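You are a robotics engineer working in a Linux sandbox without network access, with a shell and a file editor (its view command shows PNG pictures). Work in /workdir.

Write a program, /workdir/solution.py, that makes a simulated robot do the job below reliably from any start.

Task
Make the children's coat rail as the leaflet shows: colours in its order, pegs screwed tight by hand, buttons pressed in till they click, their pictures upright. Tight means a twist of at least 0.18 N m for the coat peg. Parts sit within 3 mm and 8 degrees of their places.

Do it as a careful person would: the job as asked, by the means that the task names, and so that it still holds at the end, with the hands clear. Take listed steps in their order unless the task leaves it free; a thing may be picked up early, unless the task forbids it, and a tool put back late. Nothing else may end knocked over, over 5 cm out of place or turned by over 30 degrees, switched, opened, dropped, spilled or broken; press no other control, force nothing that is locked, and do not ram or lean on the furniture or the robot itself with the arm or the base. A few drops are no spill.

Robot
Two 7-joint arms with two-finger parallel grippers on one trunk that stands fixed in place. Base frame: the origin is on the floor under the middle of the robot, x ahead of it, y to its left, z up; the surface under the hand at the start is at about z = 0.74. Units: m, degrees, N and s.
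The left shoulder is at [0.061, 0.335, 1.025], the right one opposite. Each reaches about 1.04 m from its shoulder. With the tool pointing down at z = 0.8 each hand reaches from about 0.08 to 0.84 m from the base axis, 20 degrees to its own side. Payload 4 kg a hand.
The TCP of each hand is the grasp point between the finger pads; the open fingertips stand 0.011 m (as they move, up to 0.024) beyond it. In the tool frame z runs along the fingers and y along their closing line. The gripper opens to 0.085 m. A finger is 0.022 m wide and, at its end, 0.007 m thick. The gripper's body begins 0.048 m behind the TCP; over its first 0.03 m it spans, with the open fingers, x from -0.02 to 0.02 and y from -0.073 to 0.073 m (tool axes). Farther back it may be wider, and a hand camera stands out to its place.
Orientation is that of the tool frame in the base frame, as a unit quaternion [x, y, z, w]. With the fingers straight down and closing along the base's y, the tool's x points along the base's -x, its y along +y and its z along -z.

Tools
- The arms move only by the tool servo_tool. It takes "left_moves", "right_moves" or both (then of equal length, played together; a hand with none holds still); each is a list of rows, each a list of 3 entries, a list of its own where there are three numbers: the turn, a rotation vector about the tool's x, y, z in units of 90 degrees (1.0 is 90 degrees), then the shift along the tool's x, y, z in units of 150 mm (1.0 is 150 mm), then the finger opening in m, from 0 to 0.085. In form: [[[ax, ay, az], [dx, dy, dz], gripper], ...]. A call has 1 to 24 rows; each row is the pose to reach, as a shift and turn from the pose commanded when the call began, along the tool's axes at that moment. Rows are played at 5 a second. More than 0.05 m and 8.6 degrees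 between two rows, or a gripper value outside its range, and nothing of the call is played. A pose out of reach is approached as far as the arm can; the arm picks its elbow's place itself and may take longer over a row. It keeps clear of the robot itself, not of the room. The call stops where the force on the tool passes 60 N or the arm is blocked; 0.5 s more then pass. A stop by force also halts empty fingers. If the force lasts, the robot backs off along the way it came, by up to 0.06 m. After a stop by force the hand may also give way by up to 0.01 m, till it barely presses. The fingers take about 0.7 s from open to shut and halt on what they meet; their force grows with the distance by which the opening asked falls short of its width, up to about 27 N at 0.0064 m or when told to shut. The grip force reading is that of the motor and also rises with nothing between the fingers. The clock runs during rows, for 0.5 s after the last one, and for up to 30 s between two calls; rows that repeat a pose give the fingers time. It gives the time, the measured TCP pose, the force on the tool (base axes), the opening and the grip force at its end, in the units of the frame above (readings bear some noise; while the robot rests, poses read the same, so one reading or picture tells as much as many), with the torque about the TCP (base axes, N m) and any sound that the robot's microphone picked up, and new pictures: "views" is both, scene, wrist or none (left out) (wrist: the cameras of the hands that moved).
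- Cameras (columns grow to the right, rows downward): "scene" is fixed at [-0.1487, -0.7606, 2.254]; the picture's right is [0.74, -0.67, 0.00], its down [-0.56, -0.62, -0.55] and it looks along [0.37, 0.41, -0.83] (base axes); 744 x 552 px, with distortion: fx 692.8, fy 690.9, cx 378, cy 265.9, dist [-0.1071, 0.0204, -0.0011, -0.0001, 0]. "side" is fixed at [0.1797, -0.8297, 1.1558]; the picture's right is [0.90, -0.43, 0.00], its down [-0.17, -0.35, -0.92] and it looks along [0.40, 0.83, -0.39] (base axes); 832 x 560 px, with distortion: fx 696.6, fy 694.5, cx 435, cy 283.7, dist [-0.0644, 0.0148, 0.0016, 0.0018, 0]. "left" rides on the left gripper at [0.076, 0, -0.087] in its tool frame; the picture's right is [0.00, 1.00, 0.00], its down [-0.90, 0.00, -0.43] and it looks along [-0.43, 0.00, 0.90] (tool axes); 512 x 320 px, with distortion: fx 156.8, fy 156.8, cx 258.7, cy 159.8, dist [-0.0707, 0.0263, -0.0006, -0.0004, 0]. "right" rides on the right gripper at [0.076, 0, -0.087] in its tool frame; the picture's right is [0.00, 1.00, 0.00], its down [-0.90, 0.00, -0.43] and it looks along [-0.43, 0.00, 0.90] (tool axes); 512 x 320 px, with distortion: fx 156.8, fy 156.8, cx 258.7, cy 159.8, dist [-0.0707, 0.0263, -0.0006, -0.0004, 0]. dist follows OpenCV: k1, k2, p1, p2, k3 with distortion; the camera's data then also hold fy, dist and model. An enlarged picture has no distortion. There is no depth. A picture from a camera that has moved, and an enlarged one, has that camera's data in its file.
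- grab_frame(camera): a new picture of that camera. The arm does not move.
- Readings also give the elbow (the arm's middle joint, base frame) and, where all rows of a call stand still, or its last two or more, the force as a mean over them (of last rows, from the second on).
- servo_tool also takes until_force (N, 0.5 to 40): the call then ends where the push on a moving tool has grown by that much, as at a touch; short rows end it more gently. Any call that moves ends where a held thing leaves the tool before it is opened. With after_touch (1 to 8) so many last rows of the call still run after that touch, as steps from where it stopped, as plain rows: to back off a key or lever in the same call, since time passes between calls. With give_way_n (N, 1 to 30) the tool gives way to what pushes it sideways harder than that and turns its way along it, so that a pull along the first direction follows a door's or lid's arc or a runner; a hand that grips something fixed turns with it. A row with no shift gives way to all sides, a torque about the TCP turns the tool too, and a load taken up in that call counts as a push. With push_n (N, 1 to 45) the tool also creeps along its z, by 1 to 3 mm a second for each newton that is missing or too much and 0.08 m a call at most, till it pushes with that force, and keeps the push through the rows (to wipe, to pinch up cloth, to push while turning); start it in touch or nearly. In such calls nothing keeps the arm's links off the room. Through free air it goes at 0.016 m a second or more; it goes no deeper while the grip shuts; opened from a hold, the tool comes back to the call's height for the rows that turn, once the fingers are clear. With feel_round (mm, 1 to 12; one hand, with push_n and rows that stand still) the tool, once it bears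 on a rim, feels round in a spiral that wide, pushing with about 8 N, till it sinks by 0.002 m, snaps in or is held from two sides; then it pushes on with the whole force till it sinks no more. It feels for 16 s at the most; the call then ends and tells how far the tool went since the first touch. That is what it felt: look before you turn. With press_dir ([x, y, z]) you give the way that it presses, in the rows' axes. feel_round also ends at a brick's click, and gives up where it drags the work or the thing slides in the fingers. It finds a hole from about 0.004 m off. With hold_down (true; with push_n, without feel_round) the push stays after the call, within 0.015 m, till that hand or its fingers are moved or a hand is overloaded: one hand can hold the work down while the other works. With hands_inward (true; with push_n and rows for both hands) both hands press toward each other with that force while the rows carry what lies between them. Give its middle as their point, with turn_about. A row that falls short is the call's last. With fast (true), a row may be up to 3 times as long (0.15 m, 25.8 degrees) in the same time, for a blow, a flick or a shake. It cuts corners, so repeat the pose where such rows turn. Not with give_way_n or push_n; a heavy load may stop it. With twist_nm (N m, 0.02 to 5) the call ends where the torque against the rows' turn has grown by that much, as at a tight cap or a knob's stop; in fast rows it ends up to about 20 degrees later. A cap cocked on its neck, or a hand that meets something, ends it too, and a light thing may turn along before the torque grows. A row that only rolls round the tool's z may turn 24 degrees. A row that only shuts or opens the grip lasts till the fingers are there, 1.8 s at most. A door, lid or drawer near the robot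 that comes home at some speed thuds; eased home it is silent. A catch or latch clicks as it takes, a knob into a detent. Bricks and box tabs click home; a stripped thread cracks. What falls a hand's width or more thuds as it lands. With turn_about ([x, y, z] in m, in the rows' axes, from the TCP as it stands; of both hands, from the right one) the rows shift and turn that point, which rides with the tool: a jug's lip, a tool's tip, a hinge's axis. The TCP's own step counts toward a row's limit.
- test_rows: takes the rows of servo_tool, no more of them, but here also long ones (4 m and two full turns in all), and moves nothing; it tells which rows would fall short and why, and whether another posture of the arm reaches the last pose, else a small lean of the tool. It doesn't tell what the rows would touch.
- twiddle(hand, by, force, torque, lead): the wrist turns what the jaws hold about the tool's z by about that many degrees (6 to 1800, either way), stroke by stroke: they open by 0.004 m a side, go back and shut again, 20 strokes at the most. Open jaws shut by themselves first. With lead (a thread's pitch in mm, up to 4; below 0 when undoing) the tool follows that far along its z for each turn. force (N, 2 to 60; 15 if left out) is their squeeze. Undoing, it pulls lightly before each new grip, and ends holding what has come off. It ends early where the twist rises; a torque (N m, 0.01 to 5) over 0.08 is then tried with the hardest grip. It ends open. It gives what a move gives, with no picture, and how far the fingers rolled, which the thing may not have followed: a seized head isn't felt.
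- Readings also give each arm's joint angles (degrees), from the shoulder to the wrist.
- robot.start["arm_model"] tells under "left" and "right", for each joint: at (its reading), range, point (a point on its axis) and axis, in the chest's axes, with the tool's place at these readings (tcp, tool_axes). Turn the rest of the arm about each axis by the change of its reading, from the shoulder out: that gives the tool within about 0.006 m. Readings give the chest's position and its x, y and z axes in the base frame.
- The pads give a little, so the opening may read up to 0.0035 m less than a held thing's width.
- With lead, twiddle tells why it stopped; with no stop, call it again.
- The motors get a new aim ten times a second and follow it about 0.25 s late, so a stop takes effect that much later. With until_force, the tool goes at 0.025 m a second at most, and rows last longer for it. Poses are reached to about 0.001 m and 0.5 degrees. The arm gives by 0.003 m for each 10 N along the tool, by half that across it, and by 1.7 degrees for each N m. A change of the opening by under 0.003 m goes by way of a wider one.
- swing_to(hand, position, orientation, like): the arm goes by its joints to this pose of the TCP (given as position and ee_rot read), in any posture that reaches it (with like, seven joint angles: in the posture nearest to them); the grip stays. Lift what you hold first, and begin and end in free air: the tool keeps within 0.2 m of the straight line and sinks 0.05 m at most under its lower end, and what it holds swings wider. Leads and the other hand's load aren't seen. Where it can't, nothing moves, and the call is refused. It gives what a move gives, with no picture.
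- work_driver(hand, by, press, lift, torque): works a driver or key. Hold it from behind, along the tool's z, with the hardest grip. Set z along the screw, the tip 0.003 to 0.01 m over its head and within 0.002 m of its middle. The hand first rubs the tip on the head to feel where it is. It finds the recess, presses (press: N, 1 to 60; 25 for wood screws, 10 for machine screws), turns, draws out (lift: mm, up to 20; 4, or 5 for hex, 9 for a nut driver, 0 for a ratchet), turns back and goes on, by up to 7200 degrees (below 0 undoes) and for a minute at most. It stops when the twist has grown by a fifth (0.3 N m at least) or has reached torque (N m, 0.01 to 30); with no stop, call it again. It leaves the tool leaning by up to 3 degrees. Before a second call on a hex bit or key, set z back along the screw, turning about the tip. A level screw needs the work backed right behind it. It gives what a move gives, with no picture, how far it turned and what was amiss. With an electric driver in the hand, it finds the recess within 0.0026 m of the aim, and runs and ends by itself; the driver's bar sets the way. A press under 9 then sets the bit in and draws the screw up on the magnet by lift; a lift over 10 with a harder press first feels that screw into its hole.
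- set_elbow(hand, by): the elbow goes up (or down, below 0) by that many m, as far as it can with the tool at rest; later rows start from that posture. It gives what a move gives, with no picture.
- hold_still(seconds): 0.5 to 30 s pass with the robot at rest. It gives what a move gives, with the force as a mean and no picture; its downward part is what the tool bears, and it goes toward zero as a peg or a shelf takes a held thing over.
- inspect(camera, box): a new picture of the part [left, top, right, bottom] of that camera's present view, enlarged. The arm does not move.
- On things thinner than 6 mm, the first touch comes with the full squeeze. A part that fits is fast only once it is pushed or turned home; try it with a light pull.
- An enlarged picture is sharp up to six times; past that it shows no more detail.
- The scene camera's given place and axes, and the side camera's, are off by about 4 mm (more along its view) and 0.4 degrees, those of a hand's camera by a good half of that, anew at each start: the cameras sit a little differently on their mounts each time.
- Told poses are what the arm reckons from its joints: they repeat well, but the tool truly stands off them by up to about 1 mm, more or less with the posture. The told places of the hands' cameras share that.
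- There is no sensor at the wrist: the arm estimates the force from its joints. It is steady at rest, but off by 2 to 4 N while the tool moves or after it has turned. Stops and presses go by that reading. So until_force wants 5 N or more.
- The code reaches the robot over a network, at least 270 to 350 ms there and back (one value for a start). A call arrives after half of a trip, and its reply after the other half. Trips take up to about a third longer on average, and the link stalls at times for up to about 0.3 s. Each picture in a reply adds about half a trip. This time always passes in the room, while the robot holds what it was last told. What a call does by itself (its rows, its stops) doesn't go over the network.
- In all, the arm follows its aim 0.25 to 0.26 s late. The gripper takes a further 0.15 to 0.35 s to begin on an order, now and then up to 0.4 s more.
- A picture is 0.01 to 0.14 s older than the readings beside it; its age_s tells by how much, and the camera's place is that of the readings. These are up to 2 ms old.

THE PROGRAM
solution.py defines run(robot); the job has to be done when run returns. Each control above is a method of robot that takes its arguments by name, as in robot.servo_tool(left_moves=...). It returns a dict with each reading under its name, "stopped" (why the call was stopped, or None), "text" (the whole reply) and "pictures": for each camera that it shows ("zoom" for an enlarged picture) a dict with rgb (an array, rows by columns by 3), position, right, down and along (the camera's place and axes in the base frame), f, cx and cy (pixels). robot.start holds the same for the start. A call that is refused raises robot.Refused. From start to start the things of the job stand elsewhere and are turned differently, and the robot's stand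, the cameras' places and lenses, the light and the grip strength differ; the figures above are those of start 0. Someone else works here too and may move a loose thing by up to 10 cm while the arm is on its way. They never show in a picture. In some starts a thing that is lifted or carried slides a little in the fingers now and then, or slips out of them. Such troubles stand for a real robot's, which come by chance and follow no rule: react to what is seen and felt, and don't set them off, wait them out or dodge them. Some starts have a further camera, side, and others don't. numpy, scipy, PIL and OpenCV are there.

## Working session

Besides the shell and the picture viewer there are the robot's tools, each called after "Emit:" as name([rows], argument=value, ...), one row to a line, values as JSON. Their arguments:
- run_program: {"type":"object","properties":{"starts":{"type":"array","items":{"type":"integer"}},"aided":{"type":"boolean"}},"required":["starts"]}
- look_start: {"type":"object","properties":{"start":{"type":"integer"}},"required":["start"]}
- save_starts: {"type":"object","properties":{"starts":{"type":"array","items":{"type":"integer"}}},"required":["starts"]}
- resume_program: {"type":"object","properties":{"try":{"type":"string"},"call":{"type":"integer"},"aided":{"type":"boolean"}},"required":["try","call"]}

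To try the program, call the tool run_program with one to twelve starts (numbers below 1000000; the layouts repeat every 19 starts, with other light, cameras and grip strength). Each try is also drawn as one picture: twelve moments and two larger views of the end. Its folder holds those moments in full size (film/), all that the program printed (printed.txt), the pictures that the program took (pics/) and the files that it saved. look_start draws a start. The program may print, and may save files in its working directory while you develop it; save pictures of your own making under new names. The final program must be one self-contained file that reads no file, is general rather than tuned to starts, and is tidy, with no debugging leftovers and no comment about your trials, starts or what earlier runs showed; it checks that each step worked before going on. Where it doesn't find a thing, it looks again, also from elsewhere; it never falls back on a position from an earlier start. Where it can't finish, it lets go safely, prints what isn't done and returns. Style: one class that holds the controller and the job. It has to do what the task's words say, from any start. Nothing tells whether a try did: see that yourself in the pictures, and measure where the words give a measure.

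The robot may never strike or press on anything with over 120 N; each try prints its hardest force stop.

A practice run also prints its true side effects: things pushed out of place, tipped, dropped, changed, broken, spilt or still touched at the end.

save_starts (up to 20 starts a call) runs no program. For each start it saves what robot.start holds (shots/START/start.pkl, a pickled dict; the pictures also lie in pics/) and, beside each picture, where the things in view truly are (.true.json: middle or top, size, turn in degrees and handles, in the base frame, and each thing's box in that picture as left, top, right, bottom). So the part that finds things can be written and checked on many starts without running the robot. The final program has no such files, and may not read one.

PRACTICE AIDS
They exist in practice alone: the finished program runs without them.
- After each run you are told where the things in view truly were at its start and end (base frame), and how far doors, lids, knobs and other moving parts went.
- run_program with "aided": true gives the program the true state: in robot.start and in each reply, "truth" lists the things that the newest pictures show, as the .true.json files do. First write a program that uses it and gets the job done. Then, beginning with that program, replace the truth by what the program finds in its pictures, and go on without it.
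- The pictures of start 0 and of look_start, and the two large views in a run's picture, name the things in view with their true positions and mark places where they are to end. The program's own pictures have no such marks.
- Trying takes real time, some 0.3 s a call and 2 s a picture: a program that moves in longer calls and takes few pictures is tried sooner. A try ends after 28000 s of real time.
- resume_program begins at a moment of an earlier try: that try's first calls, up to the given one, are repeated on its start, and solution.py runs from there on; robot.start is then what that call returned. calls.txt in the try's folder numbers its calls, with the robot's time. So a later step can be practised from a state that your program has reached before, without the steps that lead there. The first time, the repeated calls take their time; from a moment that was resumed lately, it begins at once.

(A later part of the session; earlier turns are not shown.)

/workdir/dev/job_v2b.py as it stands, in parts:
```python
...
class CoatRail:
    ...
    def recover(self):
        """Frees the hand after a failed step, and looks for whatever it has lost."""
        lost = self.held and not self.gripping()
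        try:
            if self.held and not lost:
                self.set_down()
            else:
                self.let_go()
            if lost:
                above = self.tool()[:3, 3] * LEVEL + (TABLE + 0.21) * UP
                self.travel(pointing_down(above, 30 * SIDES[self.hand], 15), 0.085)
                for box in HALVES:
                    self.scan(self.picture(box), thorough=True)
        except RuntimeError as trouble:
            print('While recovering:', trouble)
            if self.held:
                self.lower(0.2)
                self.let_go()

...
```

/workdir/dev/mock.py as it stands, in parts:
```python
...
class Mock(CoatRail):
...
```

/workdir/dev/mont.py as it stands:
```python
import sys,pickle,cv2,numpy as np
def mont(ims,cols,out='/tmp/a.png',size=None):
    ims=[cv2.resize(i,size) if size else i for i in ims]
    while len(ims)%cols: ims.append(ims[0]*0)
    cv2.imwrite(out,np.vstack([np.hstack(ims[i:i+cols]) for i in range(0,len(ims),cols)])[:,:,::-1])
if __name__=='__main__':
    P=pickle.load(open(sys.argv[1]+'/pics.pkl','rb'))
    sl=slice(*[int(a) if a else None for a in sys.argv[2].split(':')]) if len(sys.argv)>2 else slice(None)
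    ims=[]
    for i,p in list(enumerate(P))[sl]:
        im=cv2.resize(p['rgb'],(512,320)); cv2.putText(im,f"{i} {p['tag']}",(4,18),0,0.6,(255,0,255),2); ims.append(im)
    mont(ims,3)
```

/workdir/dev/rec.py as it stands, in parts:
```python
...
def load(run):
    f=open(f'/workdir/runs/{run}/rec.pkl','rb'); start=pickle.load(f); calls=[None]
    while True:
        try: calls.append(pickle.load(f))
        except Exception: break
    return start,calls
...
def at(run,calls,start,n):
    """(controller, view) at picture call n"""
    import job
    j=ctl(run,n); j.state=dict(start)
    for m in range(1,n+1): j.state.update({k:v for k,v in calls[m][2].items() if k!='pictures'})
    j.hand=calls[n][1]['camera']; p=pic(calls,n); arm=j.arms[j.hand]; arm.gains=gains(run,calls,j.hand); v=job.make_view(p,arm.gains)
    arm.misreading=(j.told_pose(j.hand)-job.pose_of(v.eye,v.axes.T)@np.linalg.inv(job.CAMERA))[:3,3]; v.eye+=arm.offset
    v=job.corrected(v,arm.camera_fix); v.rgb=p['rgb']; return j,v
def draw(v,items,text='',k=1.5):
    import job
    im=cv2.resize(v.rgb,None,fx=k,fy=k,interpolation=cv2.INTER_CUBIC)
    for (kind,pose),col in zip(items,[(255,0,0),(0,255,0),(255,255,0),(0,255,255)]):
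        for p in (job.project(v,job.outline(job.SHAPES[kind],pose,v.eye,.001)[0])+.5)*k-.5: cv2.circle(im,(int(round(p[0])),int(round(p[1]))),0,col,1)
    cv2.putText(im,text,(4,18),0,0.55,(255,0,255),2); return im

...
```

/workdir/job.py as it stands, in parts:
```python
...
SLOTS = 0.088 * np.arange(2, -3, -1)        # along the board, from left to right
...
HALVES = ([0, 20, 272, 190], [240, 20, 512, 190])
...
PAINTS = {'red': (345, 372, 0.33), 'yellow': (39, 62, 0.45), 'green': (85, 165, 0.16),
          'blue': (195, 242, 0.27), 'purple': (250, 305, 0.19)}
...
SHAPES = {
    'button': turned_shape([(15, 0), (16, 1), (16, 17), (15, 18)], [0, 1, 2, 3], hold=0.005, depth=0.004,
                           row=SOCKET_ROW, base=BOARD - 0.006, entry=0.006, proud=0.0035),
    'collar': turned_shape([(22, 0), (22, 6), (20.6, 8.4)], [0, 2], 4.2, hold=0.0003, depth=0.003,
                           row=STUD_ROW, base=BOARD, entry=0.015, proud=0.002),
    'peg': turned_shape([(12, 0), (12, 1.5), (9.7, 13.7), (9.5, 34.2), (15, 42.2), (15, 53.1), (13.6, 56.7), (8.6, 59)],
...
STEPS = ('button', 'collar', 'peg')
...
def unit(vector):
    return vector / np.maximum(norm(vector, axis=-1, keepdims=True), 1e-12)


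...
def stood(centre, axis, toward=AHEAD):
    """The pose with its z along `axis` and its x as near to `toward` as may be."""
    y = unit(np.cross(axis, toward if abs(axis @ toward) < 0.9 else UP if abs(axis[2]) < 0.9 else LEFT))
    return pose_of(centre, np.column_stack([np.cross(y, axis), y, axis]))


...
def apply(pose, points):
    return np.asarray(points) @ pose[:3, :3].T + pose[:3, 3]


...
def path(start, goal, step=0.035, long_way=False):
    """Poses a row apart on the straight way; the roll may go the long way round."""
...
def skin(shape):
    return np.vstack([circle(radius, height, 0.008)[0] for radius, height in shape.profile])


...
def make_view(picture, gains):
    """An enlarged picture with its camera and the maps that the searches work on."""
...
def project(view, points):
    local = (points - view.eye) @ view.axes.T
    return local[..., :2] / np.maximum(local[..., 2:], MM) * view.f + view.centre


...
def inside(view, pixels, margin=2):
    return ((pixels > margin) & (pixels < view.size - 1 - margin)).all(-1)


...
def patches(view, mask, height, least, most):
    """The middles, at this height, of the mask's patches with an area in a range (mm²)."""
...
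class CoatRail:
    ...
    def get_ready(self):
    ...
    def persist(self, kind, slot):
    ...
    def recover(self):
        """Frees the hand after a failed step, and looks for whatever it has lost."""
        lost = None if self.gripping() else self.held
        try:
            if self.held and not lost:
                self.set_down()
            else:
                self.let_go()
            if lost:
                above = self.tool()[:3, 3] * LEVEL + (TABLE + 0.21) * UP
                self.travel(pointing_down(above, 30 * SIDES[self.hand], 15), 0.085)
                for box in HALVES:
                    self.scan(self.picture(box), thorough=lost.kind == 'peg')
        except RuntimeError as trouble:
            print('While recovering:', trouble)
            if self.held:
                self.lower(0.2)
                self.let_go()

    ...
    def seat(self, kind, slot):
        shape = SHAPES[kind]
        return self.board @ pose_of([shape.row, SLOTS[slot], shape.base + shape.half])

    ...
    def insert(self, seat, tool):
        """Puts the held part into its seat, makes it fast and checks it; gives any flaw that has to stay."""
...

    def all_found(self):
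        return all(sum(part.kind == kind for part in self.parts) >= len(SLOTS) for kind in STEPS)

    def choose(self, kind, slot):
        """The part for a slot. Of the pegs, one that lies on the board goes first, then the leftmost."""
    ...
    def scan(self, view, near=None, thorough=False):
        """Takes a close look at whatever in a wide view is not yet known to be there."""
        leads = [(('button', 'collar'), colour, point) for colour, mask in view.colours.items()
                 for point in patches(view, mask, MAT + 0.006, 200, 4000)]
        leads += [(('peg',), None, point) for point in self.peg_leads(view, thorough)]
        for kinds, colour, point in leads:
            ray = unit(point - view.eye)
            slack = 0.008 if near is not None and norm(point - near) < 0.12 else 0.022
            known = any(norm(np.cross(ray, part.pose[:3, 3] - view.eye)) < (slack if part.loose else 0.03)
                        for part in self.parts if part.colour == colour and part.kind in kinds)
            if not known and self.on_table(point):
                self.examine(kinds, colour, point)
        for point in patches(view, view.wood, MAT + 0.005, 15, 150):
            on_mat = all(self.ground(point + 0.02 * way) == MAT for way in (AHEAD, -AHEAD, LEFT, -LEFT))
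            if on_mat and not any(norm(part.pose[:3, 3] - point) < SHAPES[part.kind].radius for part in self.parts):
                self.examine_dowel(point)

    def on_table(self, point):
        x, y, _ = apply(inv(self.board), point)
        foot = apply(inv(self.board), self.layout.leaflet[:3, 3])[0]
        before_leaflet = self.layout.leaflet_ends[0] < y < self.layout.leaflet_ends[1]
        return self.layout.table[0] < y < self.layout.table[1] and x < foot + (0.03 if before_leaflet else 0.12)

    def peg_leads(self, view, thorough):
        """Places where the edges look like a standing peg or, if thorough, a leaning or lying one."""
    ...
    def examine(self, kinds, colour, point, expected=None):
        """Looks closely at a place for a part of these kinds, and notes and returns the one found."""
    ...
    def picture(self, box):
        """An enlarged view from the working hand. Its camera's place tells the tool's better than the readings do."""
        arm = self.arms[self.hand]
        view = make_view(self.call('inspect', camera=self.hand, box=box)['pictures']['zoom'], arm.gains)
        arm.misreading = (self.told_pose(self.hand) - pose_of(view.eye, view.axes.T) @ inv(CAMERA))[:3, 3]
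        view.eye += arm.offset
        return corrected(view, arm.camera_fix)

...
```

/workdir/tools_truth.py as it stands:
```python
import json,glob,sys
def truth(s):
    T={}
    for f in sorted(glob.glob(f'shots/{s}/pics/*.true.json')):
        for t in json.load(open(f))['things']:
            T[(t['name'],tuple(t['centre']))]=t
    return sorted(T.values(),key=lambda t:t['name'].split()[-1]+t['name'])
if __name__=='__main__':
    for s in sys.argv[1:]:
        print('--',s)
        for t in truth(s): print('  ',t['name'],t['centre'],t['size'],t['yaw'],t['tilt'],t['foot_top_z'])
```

```bash
cd /workdir; python3 - <<'E'
s=open('job.py').read()
def rep(a,b):
    global s
    assert s.count(a)==1,a
    s=s.replace(a,b)
rep("self.scan(self.picture(box), thorough=lost.kind == 'peg')","self.scan(self.picture(box), thorough=True)")
rep("""    def all_found(self):
        return all(sum(part.kind == kind for part in self.parts) >= len(SLOTS) for kind in STEPS)
""","""    def lacks(self, kind):
        return sum(part.kind == kind for part in self.parts) < len(SLOTS)

    def all_found(self):
        return not any(map(self.lacks, STEPS))
""")
rep("for point in self.peg_leads(view, thorough)]","for point in self.peg_leads(view, thorough and self.lacks('peg'))]")
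rep("""                self.examine(kinds, colour, point)
        for point in patches(view, view.wood""","""                self.examine(kinds, colour, point)
        for colour in PAINTS if thorough else []:
            self.look_beside(view, colour)
        for point in patches(view, view.wood""")
rep("""    def on_table(self, point):
""","""    def look_beside(self, view, colour):
        \"\"\"Looks for a missing part right by the other one of its colour, with which it would make one patch.\"\"\"
        known = [part for part in self.parts if part.colour == colour]
        if len(known) == 1:
            pose, rest = known[0].pose, view.colours[colour].copy()
            shadow = project(view, apply(pose, 1.1 * skin(SHAPES[known[0].kind])))
            if inside(view, shadow).any():
                cv2.fillConvexPoly(rest, cv2.convexHull(np.int32(shadow)), 0)
                for point in patches(view, rest, pose[2, 3], 200, 4000):
                    if norm(point - pose[:3, 3]) < 0.06:
                        self.examine(('button', 'collar'), colour, point)

    def on_table(self, point):
""")
open('job.py','w').write(s)
E
cat > dev/t_beside.py <<'E'
import sys,re; sys.path.insert(0,'dev')
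from rec import *; from job import *; import job
run='022_start26'; s,c=load(run); ims=[]; j0=None
wide=[n for n in range(626,830) if c[n][0]=='inspect' and c[n][1]['box'] in HALVES]
for n in wide:
    j,v=at(run,c,s,n)
    j.parts=[p for p in j.parts if (p.kind,p.colour)!=('collar','red')]
    if not any((p.kind,p.colour)==('button','red') for p in j.parts): print('no button')
    def close_up(p,h,v=v):
        # emulate the enlarged picture by cropping the wide one
        px=project(v,p); half=max(27*v.f/157,v.f*h/((p-v.eye)@v.axes[2]))*np.array([1.6,1]); k=256/half[0]
        M=np.array([[k,0,255.5-k*px[0]],[0,k,159.5-k*px[1]]]); rgb=cv2.warpAffine(v.rgb,M,(512,320),flags=cv2.INTER_CUBIC,borderMode=cv2.BORDER_REPLICATE)
        ce=M@np.r_[v.centre,1]
        w=make_view(dict(rgb=rgb,position=v.eye,right=v.axes[0],down=v.axes[1],along=v.axes[2],f=v.f*k,cx=ce[0],cy=ce[1]),j.arms[j.hand].gains); w.rgb=rgb; j.last=w; j.lead=p; return w
    j.close_up=close_up; j.last=None
    j.look_beside(v,'red')
    got=[p for p in j.parts if (p.kind,p.colour)==('collar','red')]
    if j.last is not None:
        print(n,'lead',j.lead,'dist',round(norm(v.eye-j.lead),2),[(p.pose[:3,3],p.pose[:3,2],p.sure) for p in got])
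        ims.append(draw(j.last,[('collar',p.pose) for p in got],str(n),1))
mont(ims[:12],4)
E
python3 dev/t_beside.py
```

```text
626 lead [0.584  0.1917 0.769 ] dist 0.26 [(array([0.5821, 0.1973, 0.7802]), array([-0.3104, -0.3819,  0.8705]), False)]
627 lead [0.583  0.1947 0.769 ] dist 0.26 [(array([0.5824, 0.1969, 0.7798]), array([-0.3393, -0.3182,  0.8852]), False)]
633 lead [0.5856 0.1908 0.769 ] dist 0.3 [(array([0.5817, 0.1974, 0.7809]), array([-0.3137, -0.4185,  0.8523]), False)]
647 lead [0.5853 0.2315 0.769 ] dist 0.6 []
650 lead [0.5712 0.1943 0.769 ] dist 0.49 []
671 lead [0.5785 0.2043 0.769 ] dist 0.37 [(array([0.5803, 0.1969, 0.7823]), array([-0.3248, -0.5152,  0.7931]), False)]
695 lead [0.583  0.1958 0.769 ] dist 0.31 [(array([0.5819, 0.1974, 0.7799]), array([-0.3001, -0.3507,  0.8871]), False)]
719 lead [0.5858 0.1873 0.769 ] dist 0.35 [(array([0.5809, 0.1973, 0.7813]), array([-0.3359, -0.4299,  0.8381]), False)]
783 lead [0.5807 0.2158 0.769 ] dist 0.47 [(array([0.5798, 0.1963, 0.7815]), array([-0.312 , -0.4144,  0.8549]), False)]
804 lead [0.5852 0.1918 0.769 ] dist 0.29 [(array([0.5818, 0.1973, 0.7806]), array([-0.3232, -0.4029,  0.8563]), False)]
```

View /tmp/a.png

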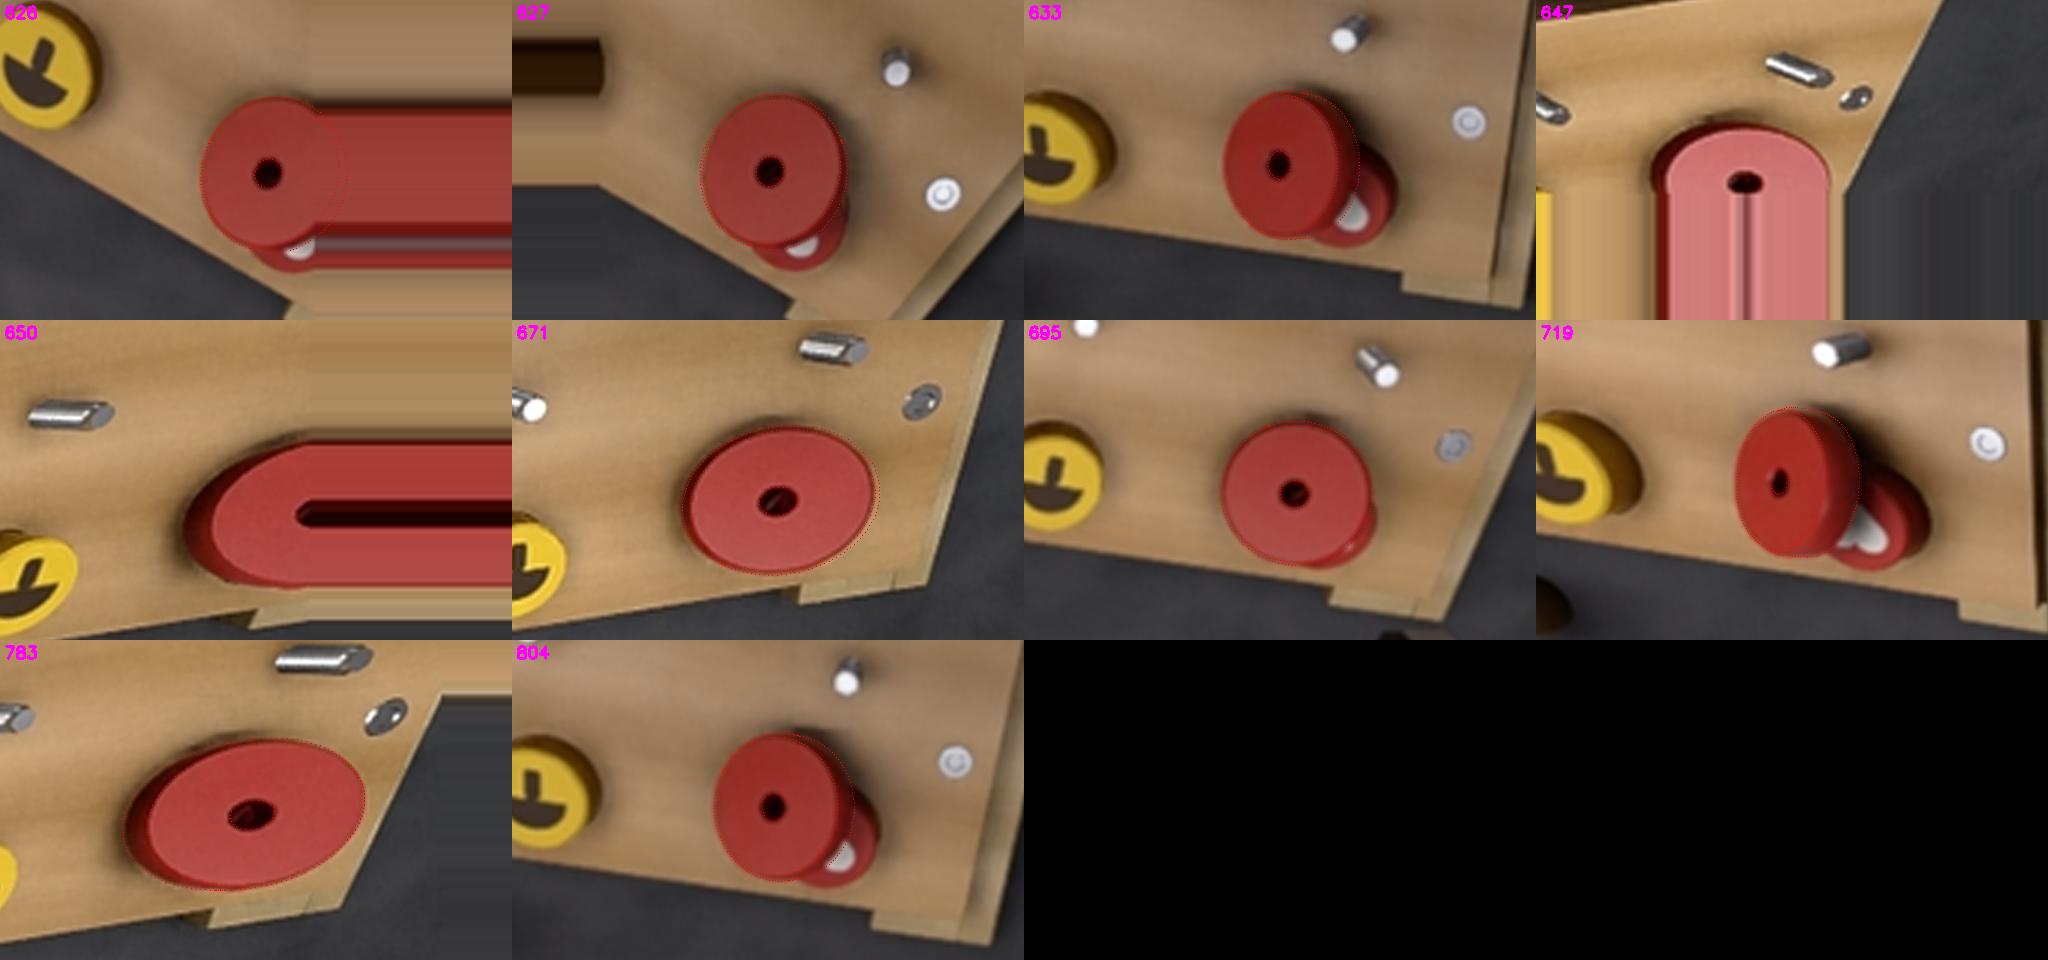

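```bash
cd /workdir; cat > dev/t_beside2.py <<'E'
import sys,re; sys.path.insert(0,'dev')
from rec import *; from job import *; import job
looks=false=0
for run in sys.argv[1:]:
    s,c=load(run)
    ns=[int(l.split()[0]) for l in open(f'runs/{run}/log.txt') if 'DROPPED' in l]
    wide=[n for m in ns for n in range(m,min(m+12,len(c))) if c[n][0]=='inspect' and c[n][1]['box'] in HALVES]
    for n in wide:
        j,v=at(run,c,s,n); parts=list(j.parts)
        def close_up(p,h,v=v):
            px=project(v,p); half=max(27*v.f/157,v.f*h/((p-v.eye)@v.axes[2]))*np.array([1.6,1]); k=256/half[0]
            M=np.array([[k,0,255.5-k*px[0]],[0,k,159.5-k*px[1]]]); rgb=cv2.warpAffine(v.rgb,M,(512,320),flags=cv2.INTER_CUBIC,borderMode=cv2.BORDER_REPLICATE)
            ce=M@np.r_[v.centre,1]; j.n+=1
            return make_view(dict(rgb=rgb,position=v.eye,right=v.axes[0],down=v.axes[1],along=v.axes[2],f=v.f*k,cx=ce[0],cy=ce[1]),j.arms[j.hand].gains)
        j.close_up=close_up
        for colour,kind in product(PAINTS,('button','collar')):
            j.parts=[p for p in parts if (p.kind,p.colour)!=(kind,colour)]; j.n=0
            if any((p.kind,p.colour)==(kind,colour) and not p.loose for p in parts): continue
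            j.look_beside(v,colour); looks+=j.n
            for p in j.parts:
                if (p.kind,p.colour)==(kind,colour):
                    T=[t['centre'] for t in c[n][2]['truth'] if kind in t['name'] and colour in t['name']]
                    ok=bool(T) and norm(np.array(T[0])-p.pose[:3,3])<.015; false+=not ok
                    print(run,n,colour,kind,p.pose[:3,3],'true' if ok else f'FALSE {T}')
    print(run,len(wide),'views',looks,'looks',false,'false',flush=True)
E
cat > /tmp/g26.py <<'E'
import sys; sys.path.insert(0,'/workdir/dev')
from mock import *
m=Mock(7); m.get_ready()
for i in range(5):
    p=m.choose('button',i); p.pose=m.seat('button',i); p.loose=False; m.fitted.add(('button',i))
part=m.choose('collar',0); part.pose=stood(np.array([0.5818,0.1973,0.7806]),unit(np.array([-0.3232,-0.4029,0.8563])))
m.persist('collar',0); print(m.board[:3,3],m.fitted)
for e in m.events: print('   ',*e)
E
(timeout 200 python3 dev/t_beside2.py 022_start23 022_start28 022_start31 > dev/a.log 2>&1 & (timeout 100 python3 /tmp/g26.py; timeout 100 python3 dev/mock.py 4 16) > dev/b.log 2>&1; wait); cat dev/a.log dev/b.log | cut -c1-200; awk 'length>120' job.py | wc -l
```

```text
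022_start23 20 views 0 looks 0 false
022_start28 456 red collar [0.5649 0.1715 0.7702] true
022_start28 22 views 2 looks 0 false
022_start31 737 blue collar [ 0.6119 -0.0989  0.7702] true
022_start31 22 views 4 looks 0 false
[0.563 0.035 0.   ] {('button', 2), ('collar', 0), ('button', 1), ('button', 4), ('button', 0), ('button', 3)}
    pick redcol l  lean31 pitch0 yaw36 0s [0.582 0.197 0.781]
The rail is finished.
## 4 picks 19 calls 235 sim 1149 cpu 22
    pick purcol l  lean6 pitch18 yaw14 5s [0.449 0.251 0.751]
The rail is finished.
## 16 picks 22 calls 269 sim 1241 cpu 25
0
```

```bash
cd /workdir; cp job.py dev/job_v11.py; cp job.py solution.py; python3 -m pyflakes solution.py 2>&1 | head; python3 -c "import solution; print(solution.run)"; grep -n "print(\|open(\|truth" solution.py
```

```text
python3.13: No module named pyflakes
<function run at 0x7f564fa9d3a0>
527:            print('Stopped:', trouble)
546:                print(f'{self.order[slot]} place, {kind}: {trouble}')
587:            print('While recovering:', trouble)
597:            print('The hand could not withdraw:', trouble)
600:        print('Not done (counted from the left): ' + ', '.join(undone) if undone else 'The rail is finished.')
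```

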